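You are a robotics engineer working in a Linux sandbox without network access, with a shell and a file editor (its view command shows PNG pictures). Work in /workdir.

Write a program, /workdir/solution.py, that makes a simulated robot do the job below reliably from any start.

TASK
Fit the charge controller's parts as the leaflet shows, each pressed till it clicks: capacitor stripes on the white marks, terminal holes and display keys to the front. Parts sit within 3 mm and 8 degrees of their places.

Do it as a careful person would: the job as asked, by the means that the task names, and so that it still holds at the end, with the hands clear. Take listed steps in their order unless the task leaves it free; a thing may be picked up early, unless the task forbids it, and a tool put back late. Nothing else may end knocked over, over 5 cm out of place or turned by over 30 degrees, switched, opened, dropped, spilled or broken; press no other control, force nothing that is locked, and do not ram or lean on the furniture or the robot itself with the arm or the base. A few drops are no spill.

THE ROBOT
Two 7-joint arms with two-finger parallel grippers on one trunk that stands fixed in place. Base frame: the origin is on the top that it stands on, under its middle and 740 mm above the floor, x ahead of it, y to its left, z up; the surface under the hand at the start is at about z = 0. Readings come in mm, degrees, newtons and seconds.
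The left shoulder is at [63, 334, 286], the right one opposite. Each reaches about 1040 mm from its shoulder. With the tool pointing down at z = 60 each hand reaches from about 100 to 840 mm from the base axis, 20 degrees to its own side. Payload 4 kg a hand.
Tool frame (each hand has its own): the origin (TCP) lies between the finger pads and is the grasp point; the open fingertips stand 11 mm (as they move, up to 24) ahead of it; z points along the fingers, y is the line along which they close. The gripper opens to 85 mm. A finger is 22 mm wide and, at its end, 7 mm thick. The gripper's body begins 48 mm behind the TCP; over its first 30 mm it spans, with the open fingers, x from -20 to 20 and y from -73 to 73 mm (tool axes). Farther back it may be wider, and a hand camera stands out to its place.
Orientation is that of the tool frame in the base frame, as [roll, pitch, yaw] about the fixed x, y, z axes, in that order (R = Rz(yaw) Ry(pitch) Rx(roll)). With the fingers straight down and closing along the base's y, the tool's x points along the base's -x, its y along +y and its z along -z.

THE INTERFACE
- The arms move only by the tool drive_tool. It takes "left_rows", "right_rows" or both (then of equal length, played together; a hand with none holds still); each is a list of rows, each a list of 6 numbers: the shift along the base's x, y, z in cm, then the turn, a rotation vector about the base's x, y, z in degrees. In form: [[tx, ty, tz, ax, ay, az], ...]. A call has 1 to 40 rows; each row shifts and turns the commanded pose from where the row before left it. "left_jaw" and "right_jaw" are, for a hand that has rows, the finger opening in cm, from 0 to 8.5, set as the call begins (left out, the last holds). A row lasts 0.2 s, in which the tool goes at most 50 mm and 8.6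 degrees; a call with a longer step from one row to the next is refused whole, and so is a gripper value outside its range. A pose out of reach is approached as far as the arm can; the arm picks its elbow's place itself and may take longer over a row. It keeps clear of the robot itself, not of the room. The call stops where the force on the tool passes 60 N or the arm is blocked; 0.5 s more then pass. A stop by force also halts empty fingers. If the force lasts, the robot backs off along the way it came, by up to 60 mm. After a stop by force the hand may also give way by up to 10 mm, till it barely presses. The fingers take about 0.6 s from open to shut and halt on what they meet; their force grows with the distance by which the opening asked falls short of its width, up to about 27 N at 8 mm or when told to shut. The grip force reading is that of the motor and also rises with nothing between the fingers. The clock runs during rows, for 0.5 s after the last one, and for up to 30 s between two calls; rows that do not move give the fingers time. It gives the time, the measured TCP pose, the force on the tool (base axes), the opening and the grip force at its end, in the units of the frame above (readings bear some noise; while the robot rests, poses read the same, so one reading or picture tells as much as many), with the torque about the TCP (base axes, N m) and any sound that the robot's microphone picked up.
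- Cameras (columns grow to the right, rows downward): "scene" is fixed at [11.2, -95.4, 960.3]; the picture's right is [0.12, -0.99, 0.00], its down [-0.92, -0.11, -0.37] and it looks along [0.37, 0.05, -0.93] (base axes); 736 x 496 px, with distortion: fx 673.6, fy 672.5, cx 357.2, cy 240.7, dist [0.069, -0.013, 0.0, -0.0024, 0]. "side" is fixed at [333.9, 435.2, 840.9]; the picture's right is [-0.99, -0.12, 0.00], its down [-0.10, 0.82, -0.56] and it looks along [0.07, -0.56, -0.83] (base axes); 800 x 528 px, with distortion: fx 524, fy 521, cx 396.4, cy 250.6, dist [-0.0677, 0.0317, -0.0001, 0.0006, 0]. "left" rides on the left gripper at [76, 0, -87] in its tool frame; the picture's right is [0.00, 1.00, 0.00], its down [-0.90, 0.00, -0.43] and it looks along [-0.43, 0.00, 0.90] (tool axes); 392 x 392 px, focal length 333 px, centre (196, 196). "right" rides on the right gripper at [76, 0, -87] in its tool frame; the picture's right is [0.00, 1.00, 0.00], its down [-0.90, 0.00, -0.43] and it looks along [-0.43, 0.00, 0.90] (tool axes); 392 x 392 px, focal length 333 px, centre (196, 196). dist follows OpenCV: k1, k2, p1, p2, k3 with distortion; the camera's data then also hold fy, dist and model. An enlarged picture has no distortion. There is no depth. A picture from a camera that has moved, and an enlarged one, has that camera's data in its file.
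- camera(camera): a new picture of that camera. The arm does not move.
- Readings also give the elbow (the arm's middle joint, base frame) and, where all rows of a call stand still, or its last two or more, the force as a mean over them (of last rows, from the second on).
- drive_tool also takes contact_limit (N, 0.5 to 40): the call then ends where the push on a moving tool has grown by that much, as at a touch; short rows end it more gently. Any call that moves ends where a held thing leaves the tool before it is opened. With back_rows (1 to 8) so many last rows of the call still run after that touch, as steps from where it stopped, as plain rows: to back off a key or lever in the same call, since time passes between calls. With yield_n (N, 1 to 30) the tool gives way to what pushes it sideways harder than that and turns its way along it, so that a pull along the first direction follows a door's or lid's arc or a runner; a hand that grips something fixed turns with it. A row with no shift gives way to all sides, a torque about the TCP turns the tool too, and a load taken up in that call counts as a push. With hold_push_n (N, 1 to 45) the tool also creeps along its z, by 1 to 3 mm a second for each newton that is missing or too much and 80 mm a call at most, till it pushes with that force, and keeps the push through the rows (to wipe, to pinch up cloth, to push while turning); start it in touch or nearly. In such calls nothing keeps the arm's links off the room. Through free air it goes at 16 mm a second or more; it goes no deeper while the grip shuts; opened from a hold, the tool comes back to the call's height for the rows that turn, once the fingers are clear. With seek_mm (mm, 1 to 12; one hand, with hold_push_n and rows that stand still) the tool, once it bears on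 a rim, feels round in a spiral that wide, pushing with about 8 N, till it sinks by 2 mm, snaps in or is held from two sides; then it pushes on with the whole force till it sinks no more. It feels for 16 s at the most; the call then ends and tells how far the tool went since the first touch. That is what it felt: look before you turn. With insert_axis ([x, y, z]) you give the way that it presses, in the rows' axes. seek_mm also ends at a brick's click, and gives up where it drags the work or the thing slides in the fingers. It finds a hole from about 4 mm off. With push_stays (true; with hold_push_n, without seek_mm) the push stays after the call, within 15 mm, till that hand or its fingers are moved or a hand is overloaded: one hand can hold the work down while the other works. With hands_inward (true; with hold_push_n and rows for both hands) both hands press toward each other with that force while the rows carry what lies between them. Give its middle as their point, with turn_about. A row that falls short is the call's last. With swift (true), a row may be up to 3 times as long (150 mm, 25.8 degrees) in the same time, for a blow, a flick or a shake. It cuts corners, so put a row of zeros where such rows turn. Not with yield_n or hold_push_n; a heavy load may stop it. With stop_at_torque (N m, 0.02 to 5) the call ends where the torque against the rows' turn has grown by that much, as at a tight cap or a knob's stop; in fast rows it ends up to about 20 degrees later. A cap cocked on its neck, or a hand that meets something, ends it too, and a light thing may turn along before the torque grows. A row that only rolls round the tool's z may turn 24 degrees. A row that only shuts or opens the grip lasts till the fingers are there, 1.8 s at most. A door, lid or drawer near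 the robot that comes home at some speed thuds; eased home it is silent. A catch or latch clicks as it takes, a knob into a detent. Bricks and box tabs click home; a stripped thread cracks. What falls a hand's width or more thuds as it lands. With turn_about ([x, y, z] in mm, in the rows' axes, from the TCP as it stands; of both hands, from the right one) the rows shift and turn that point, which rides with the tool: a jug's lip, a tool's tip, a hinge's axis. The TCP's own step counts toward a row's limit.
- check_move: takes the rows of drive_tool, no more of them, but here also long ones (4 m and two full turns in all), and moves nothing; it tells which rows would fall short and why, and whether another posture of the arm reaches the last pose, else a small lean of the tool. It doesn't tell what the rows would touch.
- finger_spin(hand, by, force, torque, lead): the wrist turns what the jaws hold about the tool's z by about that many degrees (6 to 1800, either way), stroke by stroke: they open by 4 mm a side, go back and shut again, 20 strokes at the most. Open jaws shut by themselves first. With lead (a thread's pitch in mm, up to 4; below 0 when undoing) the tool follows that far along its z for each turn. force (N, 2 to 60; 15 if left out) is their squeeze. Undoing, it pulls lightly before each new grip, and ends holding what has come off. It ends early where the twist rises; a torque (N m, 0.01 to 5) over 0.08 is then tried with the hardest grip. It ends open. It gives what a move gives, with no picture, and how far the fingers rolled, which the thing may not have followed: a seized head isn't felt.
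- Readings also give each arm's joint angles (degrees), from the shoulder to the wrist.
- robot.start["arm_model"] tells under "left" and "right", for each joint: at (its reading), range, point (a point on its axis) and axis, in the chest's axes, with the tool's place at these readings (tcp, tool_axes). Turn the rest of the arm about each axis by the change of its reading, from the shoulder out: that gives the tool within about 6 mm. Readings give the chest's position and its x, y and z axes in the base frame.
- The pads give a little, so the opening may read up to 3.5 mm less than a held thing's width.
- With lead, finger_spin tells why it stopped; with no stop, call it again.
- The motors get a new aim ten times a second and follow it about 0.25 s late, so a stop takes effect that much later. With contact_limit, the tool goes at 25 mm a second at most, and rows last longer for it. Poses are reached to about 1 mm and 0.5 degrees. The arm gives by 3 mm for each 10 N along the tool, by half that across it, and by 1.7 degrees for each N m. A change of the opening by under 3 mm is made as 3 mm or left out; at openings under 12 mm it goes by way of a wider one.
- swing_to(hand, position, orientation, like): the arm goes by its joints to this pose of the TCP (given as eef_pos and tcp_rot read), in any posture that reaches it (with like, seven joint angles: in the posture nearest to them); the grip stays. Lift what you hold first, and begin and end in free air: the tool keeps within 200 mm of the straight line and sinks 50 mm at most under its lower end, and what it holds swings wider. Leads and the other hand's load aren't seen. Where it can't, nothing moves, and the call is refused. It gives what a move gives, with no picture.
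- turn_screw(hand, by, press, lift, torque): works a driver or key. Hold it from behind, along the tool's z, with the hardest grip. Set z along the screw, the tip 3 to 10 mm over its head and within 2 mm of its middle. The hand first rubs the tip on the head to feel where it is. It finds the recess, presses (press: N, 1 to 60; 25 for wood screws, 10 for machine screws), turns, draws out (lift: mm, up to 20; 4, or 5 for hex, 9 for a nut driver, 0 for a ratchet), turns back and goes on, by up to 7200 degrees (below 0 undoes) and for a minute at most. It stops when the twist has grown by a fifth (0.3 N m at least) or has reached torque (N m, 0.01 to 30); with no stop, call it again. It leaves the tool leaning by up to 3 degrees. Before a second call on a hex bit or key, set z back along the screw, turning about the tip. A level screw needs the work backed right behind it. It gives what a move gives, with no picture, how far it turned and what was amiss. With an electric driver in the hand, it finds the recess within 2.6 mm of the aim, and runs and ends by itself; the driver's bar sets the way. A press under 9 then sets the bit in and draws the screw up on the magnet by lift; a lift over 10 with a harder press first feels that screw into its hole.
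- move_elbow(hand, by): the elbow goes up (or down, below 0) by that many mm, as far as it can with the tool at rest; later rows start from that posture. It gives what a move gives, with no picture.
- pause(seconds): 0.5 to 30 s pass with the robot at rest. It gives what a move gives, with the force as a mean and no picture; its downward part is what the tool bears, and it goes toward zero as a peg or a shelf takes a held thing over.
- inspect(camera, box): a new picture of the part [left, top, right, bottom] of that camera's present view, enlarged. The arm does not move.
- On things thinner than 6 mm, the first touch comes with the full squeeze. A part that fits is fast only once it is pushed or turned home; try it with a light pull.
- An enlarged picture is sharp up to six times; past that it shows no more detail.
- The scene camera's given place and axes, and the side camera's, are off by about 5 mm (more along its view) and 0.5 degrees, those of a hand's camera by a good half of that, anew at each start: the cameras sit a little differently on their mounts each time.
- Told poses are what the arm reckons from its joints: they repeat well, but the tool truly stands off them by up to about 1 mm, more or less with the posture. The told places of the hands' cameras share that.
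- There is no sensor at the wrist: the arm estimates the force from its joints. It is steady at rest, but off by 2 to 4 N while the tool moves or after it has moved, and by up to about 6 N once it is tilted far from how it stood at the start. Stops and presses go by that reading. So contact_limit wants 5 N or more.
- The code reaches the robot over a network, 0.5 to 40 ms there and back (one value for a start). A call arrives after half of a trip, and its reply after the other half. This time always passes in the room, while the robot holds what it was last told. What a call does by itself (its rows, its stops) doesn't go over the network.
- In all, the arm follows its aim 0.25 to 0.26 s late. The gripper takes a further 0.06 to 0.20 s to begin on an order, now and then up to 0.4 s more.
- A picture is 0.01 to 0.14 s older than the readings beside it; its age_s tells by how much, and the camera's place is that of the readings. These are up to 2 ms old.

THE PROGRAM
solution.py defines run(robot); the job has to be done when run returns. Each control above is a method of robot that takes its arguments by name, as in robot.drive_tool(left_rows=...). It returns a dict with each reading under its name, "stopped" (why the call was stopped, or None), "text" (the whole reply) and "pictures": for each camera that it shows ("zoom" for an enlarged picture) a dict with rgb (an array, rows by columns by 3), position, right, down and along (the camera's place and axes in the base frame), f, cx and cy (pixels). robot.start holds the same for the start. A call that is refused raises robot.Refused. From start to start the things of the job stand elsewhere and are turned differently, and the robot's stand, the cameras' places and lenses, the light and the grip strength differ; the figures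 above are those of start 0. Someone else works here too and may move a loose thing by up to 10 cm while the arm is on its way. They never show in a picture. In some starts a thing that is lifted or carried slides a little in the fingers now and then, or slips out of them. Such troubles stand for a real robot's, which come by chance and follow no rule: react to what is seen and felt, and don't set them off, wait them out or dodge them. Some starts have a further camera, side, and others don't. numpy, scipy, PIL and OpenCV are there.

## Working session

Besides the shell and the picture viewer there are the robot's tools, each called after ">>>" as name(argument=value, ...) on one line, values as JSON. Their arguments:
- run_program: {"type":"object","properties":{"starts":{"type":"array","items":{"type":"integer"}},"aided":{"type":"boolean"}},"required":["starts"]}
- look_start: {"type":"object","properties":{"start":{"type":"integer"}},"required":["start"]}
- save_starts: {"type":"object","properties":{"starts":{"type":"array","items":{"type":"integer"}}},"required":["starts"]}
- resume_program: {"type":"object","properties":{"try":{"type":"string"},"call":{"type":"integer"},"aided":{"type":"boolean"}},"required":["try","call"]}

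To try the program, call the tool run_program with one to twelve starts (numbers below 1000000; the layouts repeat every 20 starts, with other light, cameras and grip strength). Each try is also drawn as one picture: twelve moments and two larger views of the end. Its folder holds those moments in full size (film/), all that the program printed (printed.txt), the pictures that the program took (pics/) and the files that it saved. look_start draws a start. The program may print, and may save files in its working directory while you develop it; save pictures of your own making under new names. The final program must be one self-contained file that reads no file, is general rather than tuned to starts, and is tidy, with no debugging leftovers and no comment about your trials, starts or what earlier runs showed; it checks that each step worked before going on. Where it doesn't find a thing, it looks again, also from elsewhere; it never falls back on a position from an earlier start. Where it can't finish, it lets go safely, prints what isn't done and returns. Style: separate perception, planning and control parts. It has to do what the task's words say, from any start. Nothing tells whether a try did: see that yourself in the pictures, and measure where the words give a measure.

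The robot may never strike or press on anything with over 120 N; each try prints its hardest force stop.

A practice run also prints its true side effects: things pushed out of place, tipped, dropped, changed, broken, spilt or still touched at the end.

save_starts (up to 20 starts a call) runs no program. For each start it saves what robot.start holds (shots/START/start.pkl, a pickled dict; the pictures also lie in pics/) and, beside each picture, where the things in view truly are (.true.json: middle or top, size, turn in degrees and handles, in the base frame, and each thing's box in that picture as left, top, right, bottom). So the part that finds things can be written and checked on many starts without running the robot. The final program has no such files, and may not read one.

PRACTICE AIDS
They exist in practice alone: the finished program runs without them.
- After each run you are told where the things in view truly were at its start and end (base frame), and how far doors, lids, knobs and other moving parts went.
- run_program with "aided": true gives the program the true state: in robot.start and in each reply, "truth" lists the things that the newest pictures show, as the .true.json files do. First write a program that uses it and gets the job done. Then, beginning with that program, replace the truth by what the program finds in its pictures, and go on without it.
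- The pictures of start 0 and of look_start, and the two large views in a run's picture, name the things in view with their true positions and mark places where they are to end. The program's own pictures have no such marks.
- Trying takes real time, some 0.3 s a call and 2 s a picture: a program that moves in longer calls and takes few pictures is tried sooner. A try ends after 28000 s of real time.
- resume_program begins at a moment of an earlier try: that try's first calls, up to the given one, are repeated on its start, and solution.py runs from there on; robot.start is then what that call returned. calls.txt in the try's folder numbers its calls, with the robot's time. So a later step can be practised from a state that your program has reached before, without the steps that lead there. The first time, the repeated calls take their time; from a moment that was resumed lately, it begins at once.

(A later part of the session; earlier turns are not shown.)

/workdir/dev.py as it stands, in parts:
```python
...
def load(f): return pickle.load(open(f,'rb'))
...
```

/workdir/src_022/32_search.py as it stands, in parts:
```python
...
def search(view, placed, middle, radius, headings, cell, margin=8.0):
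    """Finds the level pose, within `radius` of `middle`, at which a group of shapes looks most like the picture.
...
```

```bash
cd /workdir; cat w2.py w3.py z10.py; sed -n 1,208p src/20_models.py
```

```text
exec(open('dev.py').read())
run=sys.argv[1]; name=sys.argv[2]; ims=[]
for n in map(int,sys.argv[3:]):
    v=rv(run,n); t=v.meta['truth']
    if isinstance(t,dict): t=sum([x for x in t.values() if isinstance(x,list)],[])
    print(n,v.tool[:3,3],[{k:e[k] for k in e if k not in('name','box','size')} for e in t if name in e['name'] and length(np.array(e['centre'])-v.tool[:3,3])<60])
    ims.append(cv2.resize(np.clip(v.rgb*1.2,0,255),(520,520),interpolation=cv2.INTER_CUBIC))
save('pics/a.png',grid(ims,3))
exec(open('dev.py').read())
ims=[]
for a in sys.argv[1:]:
    run,n=a.split(':'); v=rv('runs/'+run,int(n)); ims.append(cv2.resize(np.clip(v.rgb*1.2,0,255),(380,380),interpolation=cv2.INTER_CUBIC))
save('pics/a.png',grid(ims,4))
import glob,re,sys,numpy as np
num=lambda l:[float(x) for x in re.findall(r'-?\d+\.?\d*',l)]
LEAD={'red':6,'yel':6,'buz':4,'dis':6,'gre':7,'blu':7,'men':9,'rel':4,'rin':4,'hea':16,'cap':4}
for run in sorted(sum([glob.glob(f'runs/{r}_*') for r in sys.argv[1:]],[])):
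    T=[]
    def flush():
        global T
        if len(T)>1: print(run[5:],name[:6],'lead',LEAD[name[:3]],plan[:32],' '.join(f'({a:.1f},{b:.1f},{c:.1f})' for a,b,c in T[:7]),len(T))
        T=[]
    for l in open(run+'/log.txt'):
        if l.startswith(('=====','plan')): flush()
        if l.startswith('====='): name=l[6:].strip()
        if l.startswith('plan'): plan=re.sub(r'\.\d+','',l[5:].split('[')[0])
        if l.startswith('touch'): T.append(num(l)[:3])
    flush()

# ==========================================================================
# Models. The board's and the trays' frames have x to the right, y to the
# back and z up, with the origin in the top face. A part's frame has the same
# axes when it is fitted, with the origin under the middle of its body.
# ==========================================================================

TABLE, FOAM, STEEL = (32, 78, 75), (160, 160, 157), (150, 155, 150)
LACQUER, WHITE, GOLD, BLACK = (48, 120, 80), (200, 202, 198), (175, 155, 80), (38, 38, 37)
RED, YELLOW, ORANGE = (180, 48, 42), (198, 166, 30), (202, 112, 42)
GREEN, GREY, BLUE, NAVY = (76, 152, 76), (124, 129, 129), (54, 92, 155), (45, 54, 98)
COPPER, SCREEN, SHADE = (170, 116, 42), (142, 161, 106), (85, 88, 88)

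BOARD_HEIGHT = 30.0
TRAY_HEIGHT = 12.0
BENCH_EDGES = np.array([735.0, 525.0])


def board_solids():
    solids = [block(-1, 0, -4, -PRINT, 196, 120, LACQUER, weight=0.3)]
    for side in (1, -1):
        solids += [block(-1 + side * 97.5, 0, -30, 11, 7, 127, STEEL, 0.5, 0.0),
                   block(-1 + side * 107, 0, -30, -27, 40, 127, STEEL, 0.5, 0.0)]
    for x, y, width, depth in ((27, 40, 25.8, 19.8), (69, 40, 25.8, 19.8), (-71, 0, 30.7, 14.7),
                               (-29, 0, 30.7, 14.7), (13, 0, 27.7, 15.8), (65, 0, 45.7, 29.8)):
        solids.append(stroke(patch(x, y, 0, width, depth, WHITE)))
    solids.append(stroke(spot(60, -42, 0, 15.9, WHITE)))
    for x in (-77, -46, -15):
        solids.append(stroke(spot(x, 40, 0, 19.5, WHITE)))
        for angle in range(-45, 46, 15):
            middle = carry(shift(x, 40, 0.06) @ turn(z=angle), (-7.3, 0, 0))
            solids.append(box(middle, (10.6, 3.6, PRINT), WHITE, weight=0.0, turned=(0, 0, angle)))
    holes = [(x + d, 40) for x in (-77, -46, -15) for d in (-5, 5)]
    holes += [(x + d, 0) for x in (-71, -29) for d in (-11, 5, 11)]
    holes += [(5, 0), (21, 0), (56.2, -42), (63.8, -42)]
    for x, y in holes:
        solids += [stroke(spot(x, y, 0.09, 4.25, GOLD)), spot(x, y, 0.09, 5.2, GOLD, 0.0), spot(x, y, 0.12, 3.15, BLACK, 0.0)]
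    for x, colour in ((-79, GREEN), (-52, GREY), (-25, BLUE)):
        solids += [block(x, -42, 0, 10, 23, 13, colour, 0.5, 0.3),
                   patch(x, -42, 10, 17.2, 6.8, tuple(0.45 * np.array(colour)), 0.0)]
    for x, colour in ((7, RED), (35, YELLOW)):
        solids += [patch(x, -42, 0, 25.8, 20, colour), block(x, -42, 0, 10, 23, 9, BLACK, 0.5, 0.3)]
    solids.append(block(65, 0, 0, 8, 24, 5.8, BLACK, 0.4, 0.3))
    solids += [post(65 + x, y, 0, 8, 4, WHITE, 0.0, 0.3) for x in (-18, 18) for y in (-10.5, 10.5)]
    solids += [block(84, -42, 0, 7, 12, 12, STEEL, 0.3, 0.3), post(84, -42, 7, 19.5, 6, STEEL, 0.7, 0.0)]
    for x in (27, 69):
        solids += [block(x, 40, 0, 10, 10, 4.5, BLACK, 0.3, 0.3), block(x, 40, 10, 16, 10, 2.5, STEEL, 0.5, 0.0)]
    return solids


def pins(places, length=4.0):
    return [post(x, 0, -length, 0, 1.8, STEEL, 0.4, 0.8) for x in places]


def fuse_solids(colour):
    blades = [block(x, 0, -6, 0, 5, 1.2, STEEL, 0.3, 0.3) for x in (-4.6, 4.6)]
    return [block(0, 0, 0, 13, 19, 5, colour, 0.5), patch(0, 0, 13, 6, 3.5, tuple(0.6 * np.array(colour)), 0.0)] + blades


def terminal_solids(colour):
    solids = [block(0, 0, 0, 13.6, 20, 13, colour, 0.6), block(0, 0, -7, 0, 16.6, 6.2, colour, 0.5, 0.3)]
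    for x in (-5, 5):
        solids += [post(x, 1.2, 13.6, 14.0, 4.8, STEEL, 0.0, 0.3),
                   box((x, -6.5, 6), (6, 6, PRINT), BLACK, turned=(90, 0, 0))]
    return solids


def relay_solids():
    return [block(0, 0, 0, 22, 29, 12.7, ORANGE, 0.6), patch(-10.5, 0, 22, 5, 9, BLACK)] + pins((-11, 5, 11))


def capacitor_solids():
    solids = [post(0, 0, 0, 30, 18, NAVY, 1.0), spot(0, 0, 30, 13.8, WHITE)]
    for angle in (-24, 0, 24):
        middle = carry(turn(z=angle), (-7.75, 0, 15.1))
        solids.append(box(middle, (2.6, 3.7, 29.9), WHITE, 0.2, 1.0, (0, 0, angle)))
    return solids + pins((-5, 5))


def buzzer_solids():
    return [post(0, 0, 0, 10, 14, BLACK, 0.5), spot(0, 0, 10, 3, GOLD, 2.0)] + pins((-3.8, 3.8))


def knob_solids():
    return [post(0, 0, 0, 14.6, 16.6, STEEL, 0.8, 0.3), spot(0, 0, 15, 14.8, STEEL), beneath(spot(0, 0, 0, 7.5, SHADE))]


def heat_sink_solids():
    fins = [block(3.8 * i, 0, 0, 26, 1.3, 18, BLACK) for i in range(-3, 4)]
    return fins + [block(0, 0, 0, 26, 16, 9, BLACK), block(0, 0, 0, 26, 23, 2, BLACK), beneath(patch(0, 0, 0, 10.8, 5.3, (2, 2, 2)))]


def choke_solids():
    solids = [block(0, 0, 0, 3, 26, 14, BLACK, 0.4)]
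    for angle in range(0, 360, 20):
        ring = shift(z=16) @ turn(y=angle) @ shift(x=8.7)
        solids.append(Solid(ring, np.array([4.4, 4.4, 2.3]), COPPER, True, 0.0, 0.15))
    return solids + pins((-8, 8))


def display_solids():
    solids = [block(0, 0, 0, 1.6, 44, 28, BLUE), block(0, 3.5, 1.6, 9, 40, 19, BLACK, 0.4),
              patch(0, 3.5, 9, 36.4, 15.4, SCREEN), block(0, 0, -6, 0, 18, 1.5, BLACK, 0.0, 0.0)]
    return solids + [post(x, -10, 1.6, 5.5, 4.5, WHITE) for x in (-12, 0, 12)]


BOARD = Shape(board_solids(), spacing=1.5)


@dataclass(eq=False)
class Kind:
    """A kind of part.

    size: of its body, where fingers can grip it. lead: how far it travels into
    its seat. tips: the fingertips' height over the body's underside when it
    stands. period: the smallest turn after which it fits again. stiff: its seat
    grips it all the way in.
    """
    name: str
    shape: Shape
    size: tuple
    lead: float
    tips: float
    period: float
    stiff: bool = False

    @property
    def round(self):
        return self.shape.solids[0].round

    @property
    def entered(self):
        """Lower than this over its seat, it is in and not on the rim."""
        return min(self.lead - 1.2, 4.5)

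    @property
    def feet(self):
        """The length and the width of what stands out under its body."""
        corners = self.shape.corners[self.shape.corners[:, 2] < -1]
        return np.ptp(corners[:, :2], axis=0) if len(corners) else np.zeros(2)

    def middle(self, pose):
        return carry(pose, (0, 0, self.size[2] / 2))


RED_FUSE = Kind("red fuse", Shape(fuse_solids(RED), 0.7), (19, 5, 13), 6, 2.5, 180, stiff=True)
YELLOW_FUSE = Kind("yellow fuse", Shape(fuse_solids(YELLOW), 0.7), (19, 5, 13), 6, 2.5, 180, stiff=True)
BUZZER = Kind("buzzer", Shape(buzzer_solids(), 0.7), (14, 14, 10), 4, 2, 180)
DISPLAY = Kind("display module", Shape(display_solids()), (40, 19, 9), 6, 3.5, 360, stiff=True)
GREEN_BLOCK = Kind("green terminal block", Shape(terminal_solids(GREEN)), (20, 13, 14), 7, 3, 360)
GREY_BLOCK = Kind("grey terminal block", Shape(terminal_solids(GREY)), (20, 13, 14), 7, 3, 360)
BLUE_BLOCK = Kind("blue terminal block", Shape(terminal_solids(BLUE)), (20, 13, 14), 7, 3, 360)
KNOB = Kind("menu knob", Shape(knob_solids(), 0.7), (17, 17, 15), 9, 3, 180)
RELAY = Kind("relay", Shape(relay_solids()), (29, 12.7, 22), 4, 5, 360)
CHOKE = Kind("ring choke", Shape(choke_solids()), (26, 9, 29), 4, 6, 180)
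HEAT_SINK = Kind("heat sink", Shape(heat_sink_solids(), 1.5), (24, 18, 26), 16, 11, 180)
CAPACITOR = Kind("capacitor", Shape(capacitor_solids()), (18, 18, 30), 4, 10, 360)

# The leaflet's steps in their order: each part with its seat on the board.
LEAFLET = (
    (RED_FUSE, (6.8, -42, 10)), (YELLOW_FUSE, (35.7, -42, 10)),
    (BUZZER, (60, -42, 0)),
    (DISPLAY, (64.7, 0, 8)),
    (GREEN_BLOCK, (-79, -42, 10)), (GREY_BLOCK, (-52, -42, 10)), (BLUE_BLOCK, (-25, -42, 10)),
    (KNOB, (84, -42, 10.4)),
    (RELAY, (-71, 0, 0)), (RELAY, (-29, 0, 0)),
    (CHOKE, (13, 0, 0)),
    (HEAT_SINK, (27, 40, 0)), (HEAT_SINK, (69, 40, 0)),
    (CAPACITOR, (-77, 40, 0)), (CAPACITOR, (-46, 40, 0)), (CAPACITOR, (-15, 40, 0)),
)

# The kit's two trays: each part with its slot and the way it is packed.
PACKING = (
    ((CAPACITOR, -50, 55, 0), (CAPACITOR, 0, 55, 180),
     (RELAY, -50, 0, 0), (GREY_BLOCK, 0, 0, 0), (RELAY, 50, 0, 180),
     (BLUE_BLOCK, -50, -55, 0), (YELLOW_FUSE, 0, -55, 0), (GREEN_BLOCK, 50, -55, 180)),
    ((CAPACITOR, -50, 55, 0), (HEAT_SINK, 0, 55, 0), (HEAT_SINK, 50, 55, 0),
     (CHOKE, -50, 0, 0), (DISPLAY, 50, 0, 0),
     (BUZZER, -50, -55, 0), (RED_FUSE, 0, -55, 0), (KNOB, 50, -55, 0)),
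)


def tray_shape(packing):
    """A foam tray with a slot for each part's pins."""
    solids = [block(0, 0, -TRAY_HEIGHT, 0, 152, 156, FOAM, 0.3, 0.4)]
    solids += [patch(x, y, 0, *kind.feet * (1, 1.1) + (1.2, 0.6), BLACK) for kind, x, y, _ in packing if kind.feet.any()]
    return Shape(solids, spacing=1.5)


CAMERA_MOUNT = shift(76, 0, -87) @ turn(y=-25.45) @ turn(z=90)


def fingertip(opening):
    """How far the fingertips stand ahead of the TCP."""
    link = 57.15
    return 24.3 - link + np.sqrt(link ** 2 - (opening / 2 - 5.7) ** 2)


def gripper_shape(opening):
    """The fingers in the tool's frame."""
    tip, solids = fingertip(opening), []
    for side in (1, -1):
        solids += [block(0, side * (opening / 2 + 0.6), tip - 37.5, tip - 3, 22, 1.6, BLACK, weight=0.0),
                   block(0, side * (opening / 2 + 4.2), tip - 37.5, tip - 3, 22, 5.6, (100, 102, 102), weight=0.0),
                   block(0, side * (opening / 2 + 10.5), tip - 37.5, tip - 6, 18, 7, BLACK, weight=0.0),
                   block(0, side * (opening / 2 + 21), -70, tip - 34, 39, 39, BLACK, weight=0.0)]
    return Shape(solids)
```

```bash
cd /workdir; export OMP_NUM_THREADS=1 OPENBLAS_NUM_THREADS=1; python3 w2.py runs/024_start100 buzzer 79 82 89 96 103 110 | cut -c1-250; sed -n 170,224p runs/024_start100/log.txt | grep "touch\|rim" | cut -c1-100
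```

```text
79 [ 361.68 -231.4   125.  ] []
82 [ 361.94 -231.67   38.07] [{'centre': [362.0, -232.0, 15.0], 'yaw': -90.0, 'tilt': 0, 'foot_top_z': [8.0, 22.0]}]
89 [ 295.72 -117.29   70.28] [{'centre': [295.0, -117.0, 47.0], 'yaw': -116.0, 'tilt': 0, 'foot_top_z': [40.0, 54.0]}]
96 [ 293.95 -118.74   66.8 ] [{'centre': [294.0, -118.0, 43.0], 'yaw': -116.0, 'tilt': 0, 'foot_top_z': [36.0, 51.0]}]
103 [ 293.57 -118.58   65.97] [{'centre': [293.0, -118.0, 43.0], 'yaw': -117.0, 'tilt': 1, 'foot_top_z': [35.0, 50.0]}]
110 [ 295.13 -118.34   67.04] [{'centre': [295.0, -118.0, 44.0], 'yaw': -116.0, 'tilt': 1, 'foot_top_z': [36.0, 51.0]}]
rim 11 3.65
touch [ 0.18  0.47  3.98  0.09 -0.04 -0.36]
rim 10 3.98
rim 11 3.98
touch [ 0.02 -0.2   3.89  0.1  -0.04  0.13]
rim 10 3.79
rim 11 3.79
touch [ 2.59  0.39  4.04  0.21 -0.04  0.27]
rim 10 3.93
rim 11 3.93
touch [-2.51  0.24  4.01  0.12 -0.14  0.16]
rim 10 4.01
rim 11 4.01
```

View /workdir/pics/a.png

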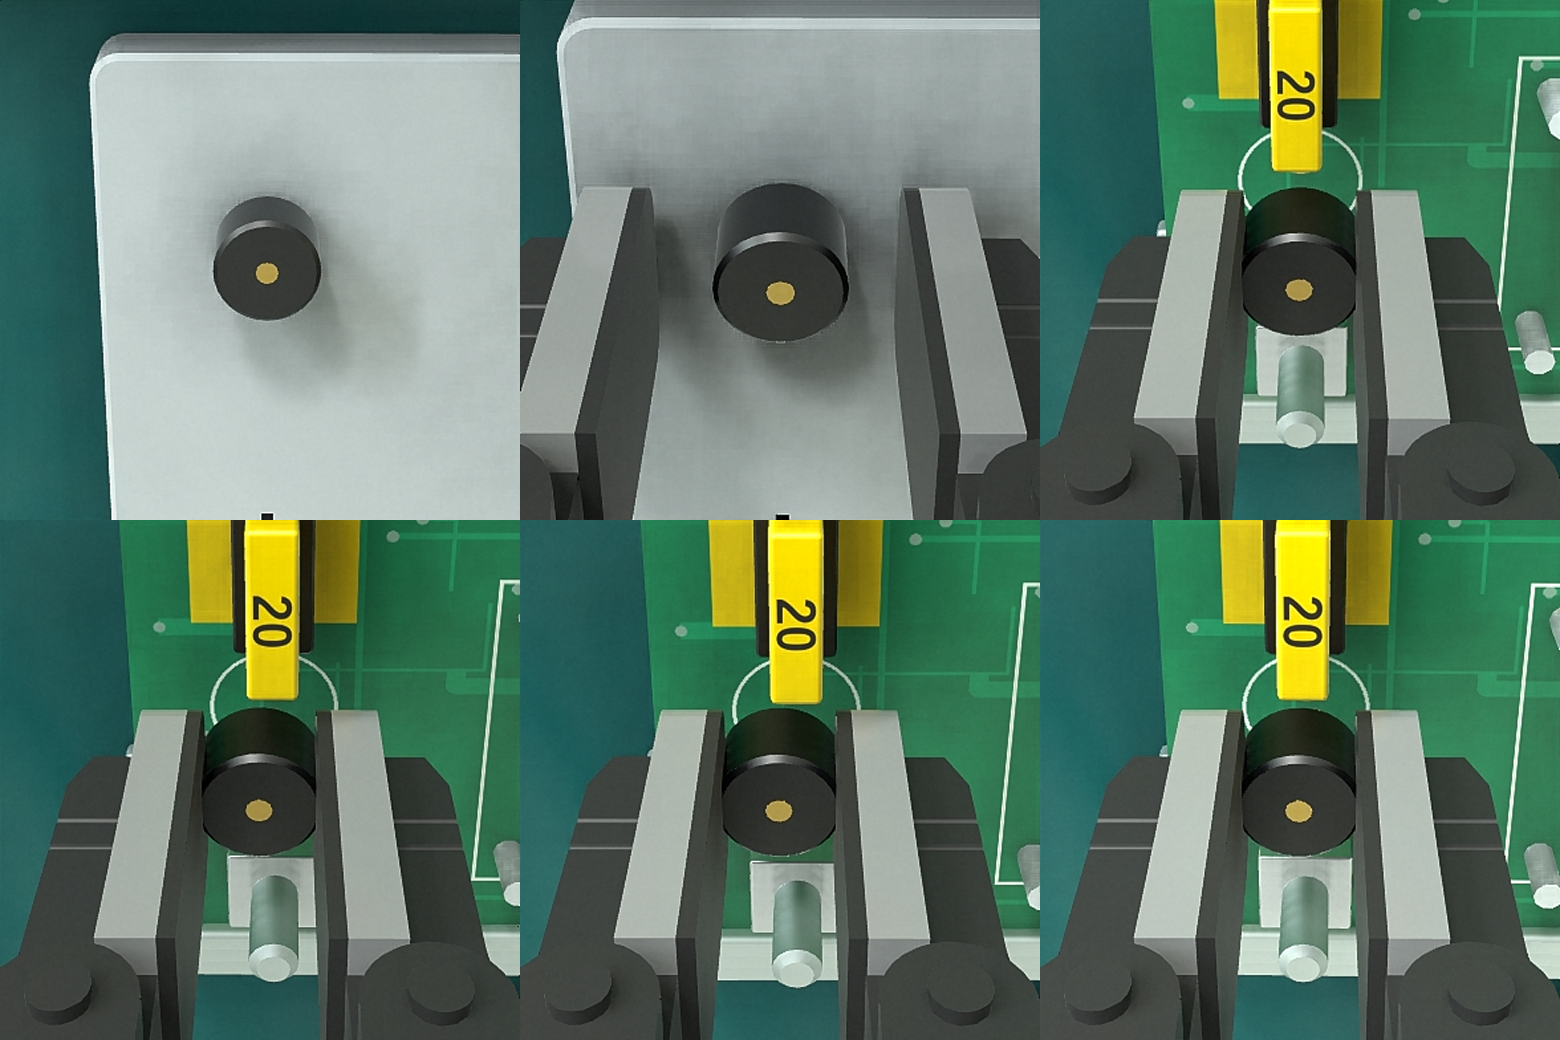

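```bash
cd /workdir; sed -n 223,750p runs/024_start100/log.txt | grep -v "^   #\|CUR\|^close\|^fixture\|^rim\|^hand" | cut -c1-150 | head -120
```

```text
TROUBLE it does not go in
laid 0.12
sighting [187.58 -58.51  10.22]
loose [187.66 -58.47   9.5 ] 0.46 93.78 0.91 0.98 0.79 0.67 0.08
plan board right 0.00 0.46 13.99 26.01 [ 295.37 -117.15   30.  ]
above [-1.27  0.28 -0.09  0.   -0.   -0.  ] 1.00
at [ 0.06  0.02  0.25 -0.   -0.    0.  ] 0.92
touch [-0.53 -0.15  4.53 -0.02 -0.    0.11]
touch [ 0.55  0.53  4.27 -0.03  0.    0.07]
touch [-1.3   0.36  4.44  0.06  0.    0.08]
touch [ 1.37 -0.34  4.7  -0.06  0.    0.07]
touch [ 0.12 -0.93  4.66 -0.27 -0.19 -0.34]
touch [-0.43  0.77  4.64  0.22  0.31  0.18]
touch [-2.11  0.48  4.67  0.01  0.01  0.16]
touch [ 1.94  0.16  4.55 -0.    0.01 -0.31]
TROUBLE it does not go in
TROUBLE it slipped out of the fingers
sighting [187.35 -23.8   10.32]
loose [187.19 -24.58   9.43] 0.09 173.38 0.94 1.00 0.78 0.66 0.09
plan board right 0.00 0.07 13.98 26.01 [ 295.77 -117.28   30.04]
above [-0.13  1.49 -0.11 -0.   -0.    0.04] 0.99
at [ 0.05 -0.03  0.23 -0.   -0.    0.03] 0.89
INJECT buzzer [ 295.75 -117.11  125.06]
TROUBLE it slipped out of the fingers
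loose [ 295.31 -118.32   32.75] 10.74 151.88 0.34 0.75 0.07 0.10 0.53
sighting [ 338.35 -143.77   40.14]
loose [ 338.23 -144.13   35.08] 179.43 66.20 0.72 0.81 0.54 0.74 0.17
plan None right 0.00 0.00 4.59 26.20 [187.59 -91.78  10.07]
above [-0.38  0.1   0.05  0.    0.   -0.06] 0.82
at [-0.05  0.04 -0.02  0.    0.   -0.15] 0.84
laid -0.99
sighting [188.06 -93.87   9.95]
loose [188.06 -93.69   4.87] 178.03 75.19 0.83 1.00 0.58 0.71 0.11
plan None left 25.00 65.00 13.97 26.20 [191.66  76.55   6.94]
above [ 1.12 -0.29  0.2   0.    0.   -0.05] 0.91
at [ 0.05  0.31 -0.38 -0.   -0.    0.02] 0.83
TROUBLE the fingers did not get hold of it
sighting [176.64 -87.69  10.04]
loose [176.37 -87.42   4.87] 179.14 -85.99 0.85 1.00 0.61 0.72 0.12
plan None right 65.00 5.01 13.98 25.97 [187.04 244.04  10.94]
above [-0.51 -0.27  0.12 -0.    0.    0.04] 0.94
at [ 0.14 -0.01 -0.04 -0.    0.    0.04] 0.71
TROUBLE it slipped out of the fingers
sighting [ 250.62 -188.19   10.15]
loose [ 248.83 -186.84    7.29] 90.67 34.04 0.87 0.99 0.71 0.69 0.10
plan None right 20.00 20.32 13.99 25.95 [ 186.42 -262.41    6.87]
above [-0.1   0.57  0.14  0.59 -0.3  -0.01] 0.97
at [-0.02 -0.21  0.01 -0.29  0.15  0.  ] 0.96
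TROUBLE the arm finds no way there
laid 1.77
sighting [187.38   7.56   9.86]
loose [187.58   9.18   6.92] 90.49 153.25 0.87 1.00 0.58 0.59 0.10
plan None right 20.00 19.51 13.97 25.74 [ 183.09 -259.12    6.87]
above [-0.03 -0.6  -0.92 -0.58  0.39 -0.01] 0.96
at [-0.31  0.21  0.25  0.04 -0.03  0.  ] 0.95
laid -0.29
sighting [ 186.59 -259.96    9.08]
loose [ 188.38 -257.65    7.3 ] 91.28 -71.25 0.71 1.00 0.58 0.58 0.12
plan None right 25.00 24.30 13.99 25.93 [ 182.62 -292.37    6.87]
above [-0.39  0.   -0.24 -0.26  0.21  0.01] 0.96
at [-0.94  0.79 -1.03  0.17 -0.14 -0.  ] 0.00
TROUBLE it is not between the fingers
sighting [ 110.37 -271.3     8.24]
loose [ 113.66 -269.94    9.03] 91.44 -102.15 0.63 1.00 0.53 0.60 0.12
plan None left 15.00 15.00 16.31 28.84 [ 190.9  -121.47    7.22]
above [-1.2  -0.53 -0.85  1.01 -1.93 -0.05] 0.65
at [ 0.28  2.81 -0.56  0.09 -0.18 -0.01] 0.54
TROUBLE the arm was stopped on its way up
TROUBLE the arm was stopped on its way up
TROUBLE the arm was stopped on its way up
```

```bash
cd /workdir; sed -n 728,752p runs/024_start100/log.txt | cut -c1-330; grep -c REFUSED runs/024_start100/log.txt; sed -n 596,616p runs/024_start100/log.txt | cut -c1-330
```

```text
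loose [ 113.66 -269.94    9.03] 91.44 -102.15 0.63 1.00 0.53 0.60 0.12
   #518 1279.8 r [311.0, -296.5, 394.6] [162.4, 6.9, -80.4] F[0.5, -1.4, -1.5] op 85.2/0.1 E-331.9 SWING to [ 311.  -296.7  393.8] like [  3.   5.  -0.  88.  -5. 105. -83.] got [  5.   5.   3.  88.  -4. 105. -82.] E[96.0, -331.9, 704.9]  
   #519 1284.7 r [411.1, -328.6, 660.5] [-179.8, -40.0, 0.1] F[1.1, 0.4, -1.7] op 85.2/0.1 E-342.0 SWING to [ 411.3 -328.9  660.9] like [  2. -12.  -0.  63.   2.  90.  -2.] got [  4. -12.   3.  63.   1.  90.  -1.] E[-29.8, -342.0, 697.0]  
plan None left 15.00 15.00 16.31 28.84 [ 190.9  -121.47    7.22]
   #520 1286.2 l [298.6, 319.5, 340.2] [-179.8, -0.1, -90.0] F[0.1, 1.2, 1.0] op 84.8/0.1 E349.3   
   #521 1293.6 l [212.6, 23.3, 337.4] [168.7, -11.8, -16.3] F[-1.0, 0.9, -0.7] op 84.8/0.1 E378.1 SWING to [212.5  23.2 337.4] like [ 65.  -6.   0. 109.   1.  61. -48.] got [ 64.  -7.  -0. 110.   1.  61. -47.] E[42.1, 378.1, 704.0]  
   #522 1298.5 l [127.1, -272.2, 334.0] [164.7, 29.0, 54.1] F[0.5, 0.1, 0.8] op 84.8/0.0 E190.1 SWING to [ 127.1 -272.5  334.6] like [  78.   20.   -0.   86.  -14.   44. -129.] got [  80.   20.    2.   86.  -15.   44. -128.] E[90.0, 190.1, 682.0]  
   #523 1300.2 l [124.6, -247.3, 124.3] [179.9, 15.2, 59.9] F[-0.4, 0.3, 0.5] op 84.8/0.0 E70.1 SWING to [ 124.5 -247.6  125.2] like [  78.   40.   -0.   86.  -14.   44. -129.] got [  79.   39.    2.   88.  -16.   43. -127.] E[114.8, 70.1, 612.0]  
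   #524 1302.3 l [124.6, -247.5, 125.2] [179.9, 15.1, 59.9] F[0.2, 0.7, 0.4] op 29.2/0.0 E70.1 {'left_jaw': 2.8841466011729726}  
   #525 inspect left aim-cam [-0.48  0.19  0.01 -0.07  0.07 -0.  ] bias [ 0.76  0.63 -0.24]
above [-1.2  -0.53 -0.85  1.01 -1.93 -0.05] 0.65
   #526 1305.9 l [114.1, -262.4, 64.6] [179.9, 15.1, 61.9] F[0.2, 0.2, 1.1] op 29.2/0.1 E34.0 {'contact_limit': 15}  
   #527 1308.2 l [114.4, -262.5, 28.8] [179.9, 15.1, 61.9] F[0.0, 0.2, 1.2] op 28.8/0.0 E18.0 {'contact_limit': 8}  
   #528 inspect left aim-cam [-0.42  0.34  0.13 -0.05  0.01  0.05] bias [ 0.78  0.76 -0.27]
at [ 0.28  2.81 -0.56  0.09 -0.18 -0.01] 0.54
   #529 1309.9 l [114.2, -262.6, 30.7] [179.9, 15.3, 61.9] F[-1.3, 0.7, 3.4] op 10.0/33.0 E19.1 {'left_jaw': 0.0}  
   #530 1310.8 l [114.1, -262.6, 37.5] [179.9, 15.1, 61.9] F[0.1, 0.6, -0.6] op 10.0/32.7 E21.9   
   #531 1312.0 l [113.8, -262.3, 105.5] [179.9, 15.1, 61.9] F[0.4, -0.8, -0.7] op 10.0/33.2 E53.1   
TROUBLE the arm was stopped on its way up
   #532 1312.9 l [114.5, -262.2, 106.8] [179.9, 15.1, 61.9] F[-0.1, 0.4, -0.6] op 10.0/32.6 E52.8   
TROUBLE the arm was stopped on its way up
   #533 1313.8 l [114.5, -262.1, 106.6] [179.9, 15.1, 61.9] F[0.0, 0.3, -0.6] op 10.0/33.3 E52.8   
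TROUBLE the arm was stopped on its way up
   #534 1314.6 l [114.5, -262.1, 106.6] [179.9, 15.1, 61.9] F[0.0, 0.4, -0.6] op 10.0/32.6 E52.8   
TROUBLE the arm was stopped on its way up
40
   #414 987.8 r [218.9, -157.5, 125.7] [-179.7, 10.1, 135.0] F[0.0, -2.4, -1.3] op 85.2/0.1 E-262.0 SWING to [ 219.1 -157.6  126. ] like [ 61.  12.   0. 137.  17.  35.  60.] got [ 61.  11.   1. 138.  16.  35.  62.] E[103.9, -262.0, 698.9]  
   #415 inspect right aim-cam [-0.1   0.11 -0.41  0.   -0.06  0.03] bias [ 0.85  0.12 -0.96]
   #416 991.4 r [280.2, -157.8, 126.1] [-179.8, 10.0, 45.1] F[-2.1, -0.4, -1.3] op 85.2/0.1 E-244.2 SWING to [ 280.5 -157.6  126.1] like [ 40.  20.  -0. 122.   1.  47.   4.] got [ 39.  20.   1. 123.   1.  47.   6.] E[174.1, -244.2, 682.0]  
   #417 inspect right aim-cam [-0.1   0.04  0.19 -0.04  0.04  0.08] bias [ 0.83  0.11 -1.07]
   #418 994.9 r [280.1, -219.2, 126.0] [-179.9, 10.1, -45.1] F[0.7, -1.0, 0.8] op 85.2/0.0 E-307.1 SWING to [ 280.5 -219.   126. ] like [ 17.  14.   0. 133. -14.  38. -50.] got [ 17.  13.   2. 134. -15.  39. -48.] E[155.0, -307.1, 695.2]  
   #419 inspect right aim-cam [-0.14 -0.09  0.12 -0.01  0.1   0.05] bias [ 0.84  0.14 -1.02]
loose [ 248.83 -186.84    7.29] 90.67 34.04 0.87 0.99 0.71 0.69 0.10
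plan None right 20.00 20.32 13.99 25.95 [ 186.42 -262.41    6.87]
   #420 1005.2 r [231.4, -161.3, 126.0] [179.8, 20.0, 122.8] F[-0.5, -0.6, -0.8] op 85.2/0.1 E-218.8 SWING to [ 231.2 -160.9  126. ] like [ 66.  18.  -0. 132.  24.  45.  37.] got [ 67.  17.   2. 133.  24.  44.  38.] E[111.8, -218.8, 687.8]  
   #421 1007.1 r [231.4, -161.2, 126.0] [179.8, 20.0, 122.8] F[-0.5, -0.6, -0.8] op 25.6/0.0 E-218.8 {'right_jaw': 2.5949360889657256}  
   #422 inspect right aim-cam [-0.37 -0.29 -0.44  0.02 -0.06  0.03] bias [ 0.85  0.09 -1.  ]
above [-0.1   0.57  0.14  0.59 -0.3  -0.01] 0.97
   #423 1010.8 r [245.3, -182.3, 64.9] [179.9, 20.0, 123.3] F[-0.1, -0.9, 0.8] op 25.6/0.1 E-156.0 {'contact_limit': 15}  
   #424 1013.2 r [245.6, -182.3, 29.8] [179.9, 20.0, 123.3] F[0.4, -0.8, 0.4] op 25.6/0.0 E-107.2 {'contact_limit': 8}  
   #425 inspect right aim-cam [-0.4   0.2  -0.2  -0.   -0.02 -0.01] bias [ 0.89  0.17 -1.13]
at [-0.02 -0.21  0.01 -0.29  0.15  0.  ] 0.96
   #426 1014.8 r [245.6, -182.3, 29.8] [179.9, 20.0, 123.3] F[0.4, -0.8, 0.5] op 14.0/32.5 E-107.2 {'right_jaw': 0.0}  
   #427 1015.8 r [245.5, -182.3, 37.1] [179.9, 20.0, 123.2] F[-0.1, -1.1, -1.7] op 14.0/32.9 E-117.9   
TROUBLE the arm finds no way there
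   #428 1017.3 r [244.7, -182.2, 125.7] [179.9, 20.0, 123.2] F[-0.2, -0.4, -1.4] op 14.0/32.6 E-231.9   
   #429 1020.3 r [189.2, 12.7, 126.0] [-179.9, 20.2, 63.2] F[0.4, -1.9, 0.0] op 13.6/33.5 E-108.9 SWING to [189.1  12.4 126.2] like [68. 36.  0. 97. -2. 68. -4.] got [68. 35. -0. 98. -2. 67. -4.] E[156.8, -108.9, 630.0]  
```

```bash
cd /workdir; export OMP_NUM_THREADS=1 OPENBLAS_NUM_THREADS=1; cat > r1.py <<'E'
# buzzer's true yaw at each in-hand picture, first hold of each run
import pickle,glob,sys,re,numpy as np
for run in sorted(sum([glob.glob(f'runs/{r}_*') for r in sys.argv[1:]],[])):
    L=open(run+'/log.txt').read().split('\n'); cur=None; out=[]
    for i,l in enumerate(L):
        if l.startswith('====='): cur=l[6:]
        if cur=='buzzer' and l.startswith('CUR'):
            n=int(re.search(r'#(\d+)',L[i+1]).group(1)); t=pickle.load(open(f'{run}/v{n:03d}.pkl','rb'))['truth']
            if isinstance(t,dict): t=sum([x for x in t.values() if isinstance(x,list)],[])
            out+= [e['yaw'] for e in t or [] if 'buzzer' in e['name']][:1]
    if len(out)>1 or (out and abs(abs(out[0])-90)>3): print(run[5:],out[:12])
E
python3 r1.py 019 020 021 022 023 024
```

```text
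019_start60 [-99.0, -99.0, -99.0, -99.0, -99.0, -99.0, -98.0]
020_start72 [-118.0, -88.0]
022_start86 [-87.0, -87.0, -87.0, -91.0]
022_start88 [-104.0, -101.0, -102.0, -102.0, -102.0, -111.0, -111.0, -111.0, -111.0, -111.0, -111.0, -111.0]
023_start94 [-91.0, -90.0]
023_start95 [-90.0, -89.0]
023_start98 [-85.0]
023_start99 [73.0, 73.0, 73.0, 99.0]
024_start100 [-116.0, -116.0, -117.0, -116.0, -116.0, -116.0, -117.0, -117.0, -150.0, -150.0, -150.0, -149.0]
024_start106 [-114.0, -114.0, -114.0, -114.0, -114.0, -120.0, -120.0, -120.0, -94.0, -96.0]
024_start108 [-97.0, -84.0]
```

```bash
cd /workdir; f=runs/024_start82/log.txt; n=$(grep -n "===== yellow" $f | cut -d: -f1); sed -n "$n,+58p" $f | cut -c1-170
```

```text
===== yellow fuse
   #50 121.6 r [293.8, -65.0, 125.5] [179.8, -0.4, 90.1] F[0.2, -0.8, -2.0] op 10.0/0.0 E-219.9   
   #51 125.8 r [296.5, -205.2, 173.7] [-179.7, -0.2, 0.3] F[0.5, 1.7, -1.3] op 10.0/0.1 E-314.0 SWING to [ 296.  -205.   173.6] like [ 29.   6.  -0. 128.  -0.  45. -29.] 
   #52 129.4 r [299.6, -350.9, 221.3] [179.9, -0.1, -90.2] F[0.6, 1.6, -1.3] op 10.0/0.1 E-335.0 SWING to [ 299.  -350.8  220.7] like [ -4.  -3.  -0. 127.   0.  56. -86.]
plan board left 0.00 0.07 5.00 17.00 [295.75 -93.18  39.71]
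   #53 139.3 l [337.1, 190.8, 125.2] [-179.9, 0.1, 71.6] F[0.7, 0.1, -0.7] op 85.2/0.1 E278.0 SWING to [337.2 190.6 125.6] like [ 27.  17.  -0. 126.  -0.  36. -99.] got [
   #54 141.1 l [337.1, 190.8, 125.2] [-179.9, 0.1, 71.8] F[0.9, 0.3, -1.1] op 17.2/0.1 E278.0 {'left_jaw': 1.7003192593738432}  
   #55 inspect left aim-cam [ 0.15  0.04 -0.09 -0.02 -0.07 -0.09] bias [ 0.35  1.58 -0.6 ]
above [-1.17  0.7  -0.13  0.   -0.   -0.01] 1.00
   #56 144.1 l [338.1, 191.5, 74.3] [-179.9, 0.0, 71.8] F[0.9, 0.7, 1.4] op 17.2/0.2 E254.1 {'contact_limit': 15}  
   #57 146.6 l [338.4, 191.4, 38.5] [-179.9, 0.0, 71.8] F[0.8, 0.1, 0.1] op 17.2/0.0 E237.0 {'contact_limit': 8}  
   #58 inspect left aim-cam [-0.34  0.28  0.01 -0.02 -0.06 -0.04] bias [ 0.33  1.55 -0.62]
at [ 0.8   0.01 -2.31 -0.    0.   -0.1 ] 0.93
   #59 148.1 l [338.5, 191.3, 38.6] [-179.9, 0.0, 71.8] F[0.8, 0.3, 0.1] op 5.3/28.4 E237.0 {'left_jaw': 0.0}  
   #60 149.2 l [338.7, 191.3, 48.7] [-179.9, 0.0, 71.8] F[1.3, 0.0, -1.1] op 5.3/28.2 E241.9   
   #61 150.3 l [338.2, 191.6, 125.5] [-179.9, 0.1, 71.8] F[1.4, -0.1, -0.5] op 5.3/28.0 E276.0   
   #62 157.3 l [295.5, -95.7, 125.2] [-179.9, -0.1, -89.8] F[0.1, 1.1, 0.6] op 5.3/28.9 E125.0 SWING to [295.5 -95.9 125.6] like [61. 35.  0. 93. -0. 52. 29.] got [60. 35
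   #63 158.7 l [295.8, -96.1, 85.0] [-179.9, -0.1, -89.8] F[0.4, 0.1, 0.8] op 5.3/29.0 E107.0   
   #64 camera left aim-cam [-0.23 -0.06 -0.2  -0.01  0.11 -0.03] bias [ 0.29  1.65 -0.62]
close board [-0.51  0.21  0.14  0.01 -0.    0.46] 0.96
CUR
   #65 inspect left aim-cam [-0.   0.1 -0.  -0.   0.   0. ] bias [ 0.27  1.59 -0.67]
hand [ 0.   -0.    0.13  0.    0.    0.  ] 0.78
   #66 160.1 l [295.5, -95.8, 76.9] [-179.9, -0.1, -89.3] F[1.2, 0.6, 0.1] op 5.3/29.3 E103.0   
   #67 161.6 l [295.8, -95.6, 73.2] [-179.9, -0.1, -89.3] F[0.6, 0.6, 0.9] op 5.3/28.8 E101.0 {'contact_limit': 6} stopped in row 5 (left hand): the force on the tool cha
touch [ 0.    0.12  4.51 -0.13  0.1   0.07]
   #68 162.9 l [295.8, -95.5, 73.2] [-179.9, -0.2, -89.3] F[-0.7, 3.6, 10.2] op 5.3/27.8 E102.1 {'hold_push_n': 10}  
rim 10 4.51
   #69 167.1 l [295.9, -95.3, 73.0] [-179.9, -0.2, -89.3] F[-1.0, 4.3, 12.3] op 5.3/28.3 E102.1 {'hold_push_n': 11}  
rim 11 4.31
   #70 168.3 l [296.0, -95.2, 72.9] [-179.9, -0.2, -89.3] F[-1.3, 4.9, 14.3] op 5.3/28.4 E102.1 {'hold_push_n': 15}  
push 15 4.21 False
   #71 169.7 l [296.2, -95.2, 72.8] [-179.9, -0.1, -89.3] F[-1.4, 7.2, 18.5] op 5.3/28.3 E100.9 {'hold_push_n': 19}  
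push 19 4.11 False
   #72 171.0 l [296.2, -95.1, 72.7] [-179.9, -0.1, -89.3] F[-2.7, 9.1, 24.4] op 5.3/28.1 E100.9 {'hold_push_n': 23}  
push 23 4.01 False
   #73 172.3 l [296.4, -94.9, 72.6] [-179.9, -0.1, -89.3] F[-3.0, 9.8, 26.3] op 5.3/28.5 E100.9 {'hold_push_n': 26}  
push 26 3.91 False
   #74 174.7 l [296.1, -95.0, 73.0] [-179.9, -0.1, -89.3] F[1.1, -0.6, -0.2] op 10.0/0.0 E102.1 {'left_jaw': 1.03}  
   #75 175.8 l [296.2, -96.1, 84.7] [-179.9, -0.2, -89.3] F[-0.9, -0.4, -1.0] op 10.0/0.1 E106.9   
   #76 176.9 l [296.2, -95.9, 125.8] [-179.9, -0.1, -89.3] F[-0.1, -2.2, 0.5] op 10.0/0.0 E127.1   
   #77 178.8 l [298.1, 107.7, 173.7] [-179.6, 0.2, -89.7] F[1.3, 0.4, -1.0] op 10.0/0.0 E271.1 SWING to [297.7 107.3 173.7] like [ 44.  13.  -0. 119.   1.  47.  45.] got 
   #78 181.6 l [299.3, 318.2, 220.9] [-179.9, -0.1, -89.9] F[1.8, 0.3, -0.6] op 10.0/0.0 E336.0 SWING to [299.7 318.4 220.7] like [  4.  -3.   0. 127.  -0.  56.  86.] got
   #79 184.2 r [296.4, -219.2, 187.2] [-180.0, -0.2, -22.2] F[0.9, -2.1, -0.1] op 10.0/0.0 E-324.9 SWING to [ 296.7 -219.6  187.4] like [ 26.   4.  -0. 128.   0.  48. -49
   #80 187.3 r [295.0, -93.7, 152.6] [-180.0, 0.1, 45.7] F[0.8, -1.7, 0.5] op 10.0/0.1 E-253.0 SWING to [295.3 -93.8 152.6] like [ 46.  17.   0. 120.   0.  44.  -0.] got 
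   #81 188.6 r [295.0, -93.7, 152.5] [-180.0, 0.1, 45.7] F[0.8, -1.7, 0.5] op 0.0/25.1 E-253.0 {'right_jaw': 0.0}  
   #82 inspect right aim-cam [-0.05  0.02 -0.01 -0.09 -0.01 -0.05] bias [ 0.96  0.8  -0.71]
seated [ 0.   -0.02 -0.01  0.    0.   -0.  ] 0.07
TROUBLE it does not stand in its seat
   #83 194.1 r [298.4, -350.6, 220.8] [180.0, 0.2, -90.2] F[1.6, 0.9, -0.8] op 0.0/25.1 E-334.1 SWING to [ 299.  -350.8  220.7] like [ -4.  -3.  -0. 127.   0.  56. -86.] 
   #84 198.1 l [314.2, 129.1, 241.7] [-172.3, -6.2, -67.8] F[1.0, 1.3, -1.1] op 10.0/0.1 E332.9 SWING to [314.2 129.4 241.7] like [ 43.   1.   0. 120.   6.  50.  21.] got
   #85 200.7 l [330.8, -51.8, 261.1] [179.9, -20.0, -45.1] F[1.2, 0.4, 0.5] op 10.0/0.0 E262.3 SWING to [330.9 -51.8 261.4] like [ 58.  12.  -0. 105.   6.  43. -17.] got 
   #86 202.4 l [330.9, -51.7, 261.1] [179.9, -20.0, -45.1] F[1.3, 0.4, 0.5] op 85.2/0.1 E262.3 {'left_jaw': 8.5}  
   #87 camera left aim-cam [-0.25 -0.13  0.04 -0.08  0.13 -0.05] bias [ 0.29  1.55 -0.7 ]
fixture board [ 1.1  -0.83  0.17  0.02 -0.07  0.08] 0.93
   #88 206.5 l [382.8, 180.7, 243.3] [179.9, -20.1, -44.8] F[2.6, 0.0, 0.2] op 85.2/0.1 E337.0 SWING to [382.9 180.2 243.4] like [ 18.  -0.  -0. 124. -14.  40.  37.] got 
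   #89 camera left aim-cam [-0.4  -0.08 -0.1  -0.07  0.17 -0.03] bias [ 0.3   1.49 -0.67]
fixture left tray [-0.04  0.08  0.01 -0.    0.    0.02] 0.81
   #90 210.1 l [299.6, 318.4, 220.7] [179.9, 0.0, -89.9] F[0.9, -1.3, -1.4] op 85.2/0.0 E338.0 SWING to [299.6 318.6 220.7] like [  4.  -3.   0. 127.  -0.  56.  86.] got 
```

```bash
cd /workdir; export OMP_NUM_THREADS=1 OPENBLAS_NUM_THREADS=1; python3 w2.py runs/024_start82 "yellow fuse" 55 58 65 82 | cut -c1-250; cat z1.py; cat src/31_edges.py
```

```text
55 [337.36 192.25 124.51] []
58 [338.57 193.36  37.89] [{'centre': [337.0, 192.0, 15.0], 'yaw': -109.0, 'tilt': 0, 'foot_top_z': [6.0, 25.0]}]
65 [296.13 -94.68  84.19] [{'centre': [295.0, -96.0, 61.0], 'yaw': 90.0, 'tilt': 0, 'foot_top_z': [52.0, 71.0]}]
82 [295.98 -92.85 151.78] []
from x4 import *
def case(run,n,name,pose=None):
    v=rv(f'runs/{run}',n); b=bench_from(v.meta); s=load(f"shots/{int(run.split('start')[1])%20}/start.pkl")
    K={k:Kinematics(s['arm_model'][k],np.array(s['chest position'])) for k in REST}
    part=next(p for p in b.parts if p.kind.name.startswith(name) and p.pose is None)
    return v,b,K,part
def refit(run,ns,name,point):
    v,b,K,part=case(run,ns[-1],name); vs=[rv(f'runs/{run}',n) for n in ns]
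    f=find_loose(vs,Album(part.kind),np.array(point,float),b.things(),b.sites_for(part)); return b,K,part,f

OPPONENT = np.array([[0.29, 0.29, 0.29], [0.71, -0.71, 0.0], [0.41, 0.41, -0.82]]).T


class Outline:
    """The edges of a shape that a picture should show, with the change of colour across each."""

    def __init__(self, view, shape, pose, scene):
        points, tangents, index, crease = shape.outline(carry(inverse(pose), view.eye))
        world = carry(pose, points)
        keep = np.flatnonzero(view.inside(view.project(world), 4))
        depth = np.linalg.norm(world[keep] - view.eye, axis=1)
        keep = keep[scene.cast(view.eye, unit(world[keep] - view.eye), shrink=0.5)[0] > depth - 0.5]
        self.view, self.scale = view, view.scale(pose)
        self.points, self.pixels = points[keep], view.project(world[keep])
        self.runs = unit(view.project(carry(pose, self.points + 0.1 * tangents[keep])) - self.pixels)
        self.normals = self.runs[:, ::-1] * (1, -1)

        gap = max(0.3 * self.scale, 0.6)
        sides = np.concatenate([self.pixels - gap * self.normals, self.pixels + gap * self.normals])
        colours, things = scene.paint(view.eye, view.rays(sides))
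        before, behind = np.split(colours, 2)
        border = np.not_equal(*np.split(things, 2))
        owners = shape.owners[index[keep]]
        own = shape.colours[owners]
        self.strokes = shape.strokes[owners]
        alone = np.minimum(length(before - own), length(behind - own)) > 40
        line = 0.5 * (own - LACQUER) * (alone | (shape.halves[owners, 0] < 3))[:, None]
        contrast = np.where(self.strokes[:, None], line, behind - before) @ OPPONENT
        strength = length(contrast)
        shiny = (own == STEEL).all(axis=1)
        self.sense = unit(contrast) * ((length(contrast * (0.4, 1, 1)) > 22) & ~shiny)[:, None]
        self.faint = np.clip(0.15 * strength, 4, 10)
        notable = np.clip(strength / 25 + shiny, border * (before + behind).min(axis=1) / 500, 1)
        self.expected = shape.weights[index[keep]] * np.where(crease[keep], 0.3, 1.0) * notable

    def response(self, slopes):
        """How strongly the slopes of colour (points, trials, channels) speak for each edge."""
        size = length(slopes)
        agree = np.maximum(dot(slopes, self.sense[:, None]), 0)
        return np.where(self.sense.any(axis=1)[:, None], agree ** 2 / np.maximum(size, 1e-3), size)

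    def trace(self, reach):
        """Finds each edge in the picture, within `reach` mm of where it should be."""
        self.found, self.weights = self.pixels, self.expected
        if not len(self.points):
            return self
        width = max(reach * self.scale, 1.5)
        step = max(0.5, width / 24)
        sharp, soft = max(0.7, step) / step, max(0.3 * self.scale, 0.7, step) / step
        margin = int(2.5 * soft) + 1
        steps = np.arange(-int(width / step) - margin - 1, int(width / step) + margin + 2) * step
        line = self.pixels[:, None] + steps[:, None] * self.normals[:, None]
        profile = sum(self.view.sample(line + s * 0.3 * self.scale * self.runs[:, None]) for s in (-1, 0, 1))
        profile = (profile - profile.mean(axis=1, keepdims=True)) / 3 @ OPPONENT
        slopes = np.where(self.strokes[:, None, None], -3 * soft ** 2 * gaussian_filter1d(profile, soft, 1, order=2),
                          2.5 * sharp * gaussian_filter1d(profile, sharp, 1, order=1))
        score, steps = self.response(slopes[:, margin:-margin]), steps[margin:-margin]
        peak = (score[:, 1:-1] >= score[:, :-2]) & (score[:, 1:-1] > score[:, 2:])
        rating = peak * score[:, 1:-1] * np.exp(-0.5 * (steps[1:-1] / width) ** 2)
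        best, row = rating.argmax(axis=1) + 1, np.arange(len(score))
        low, top, high = (score[row, best + d] for d in (-1, 0, 1))
        fine = np.clip(0.5 * (low - high) / np.minimum(low - 2 * top + high, -1e-6), -0.5, 0.5)
        self.found = self.pixels + (steps[best] + fine * step)[:, None] * self.normals
        self.weights = self.expected * rating.any(axis=1) * np.clip((top - 1.5) / self.faint, 0, 1)
        return self

    def misses(self, pose):
        """How far, in pixels, each point lies off its traced edge with the shape at that pose."""
        return dot(self.view.project(carry(pose, self.points)) - self.found, self.normals)

    def rate(self, poses, blur):
        """For each of many poses near its own: the weight of the outline that falls on fitting edges."""
        if not len(self.points):
            return np.zeros(len(poses))
        sigma = max(blur * self.scale, 0.7)
        smooth = cv2.GaussianBlur((self.view.rgb @ OPPONENT).astype(np.float32), (0, 0), sigma)
        world = np.einsum("kij,nj->nki", poses[:, :3, :3], self.points) + poses[:, :3, 3]
        pixels = self.view.project(world).astype(np.float32)
        right, down = (cv2.remap(cv2.Sobel(smooth, -1, *order, scale=2.5 * sigma / 8), pixels, None, cv2.INTER_LINEAR)
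                       for order in ((1, 0), (0, 1)))
        across, along = (right * way[:, :1, None] + down * way[:, 1:, None] for way in (self.normals, self.runs))
        response = np.maximum(self.response(across) - length(along), 0)
        return self.expected @ (response / (response + self.faint[:, None]))


def trials(pose, *ranges):
    """A pose, varied by all combinations of the values given for three shifts and three turns in the base's axes."""
    steps = np.array(np.meshgrid(*ranges), float).reshape(6, -1).T.reshape(-1, 2, 3)
    poses = np.tile(pose, (len(steps), 1, 1))
    poses[:, :3, :3] = Rotation.from_rotvec(steps[:, 1], degrees=True).as_matrix() @ pose[:3, :3]
    poses[:, :3, 3] += steps[:, 0]
    return poses


def span(reach, step):
    return np.arange(-round(reach / step), round(reach / step) + 1) * step


def best_trial(views, shape, pose, poses, others, blur=0.4):
    """Of many poses near `pose`, the one at which the shape's outline best falls on the pictures' edges."""
    scene = Scene([(shape, pose), *others])
    return poses[sum(Outline(view, shape, pose, scene).rate(poses, blur) for view in views).argmax()]


@dataclass
class Fit:
    """A fitted pose; how much of the expected outline bears it out, and how much was in view."""
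    pose: np.ndarray
    support: float
    extent: float
    outlines: list


def fit_pose(views, shape, guess, spread, others=(), reaches=(1.0, 0.5)):
    """Moves a shape from `guess` till its edges lie on those of the pictures.

    `spread` is how far it may go (three shifts and three turns in the base's
    axes); `others` are the shapes round it, with their poses.
    """
    pose, into_axes = guess, np.kron(np.eye(2), guess[:3, :3])
    stiffness = into_axes.T @ np.diag(1 / np.maximum(spread, 1e-3) ** 2) @ into_axes
    for reach in reaches:
        scene = Scene([(shape, pose), *others])
        outlines = [Outline(view, shape, pose, scene).trace(reach) for view in views]
        for cut in (1.2, 0.8, 0.6):
            matrix, pull = stiffness.copy(), stiffness @ offset(pose, guess)
            for outline in outlines:
                miss = outline.misses(pose)
                slopes = np.stack([outline.misses(pose @ nudge(0.01 * e)) - miss for e in np.eye(6)], 1) / 0.01
                trust = np.maximum(1 - (miss / max(cut * reach * outline.scale, 1.2)) ** 2, 0) ** 2
                weight = outline.weights * trust / max(1.0, 0.25 * outline.scale) ** 2
                matrix += slopes.T @ (weight[:, None] * slopes)
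                pull -= slopes.T @ (weight * miss)
            pose = pose @ nudge(np.linalg.solve(matrix, pull))
    extent = sum(outline.expected.sum() for outline in outlines)
    borne = sum(outline.weights[np.abs(outline.misses(pose)) < max(0.35 * outline.scale, 0.8)].sum()
                for outline in outlines)
    return Fit(pose, borne / max(extent, 1e-6), extent, outlines)
```

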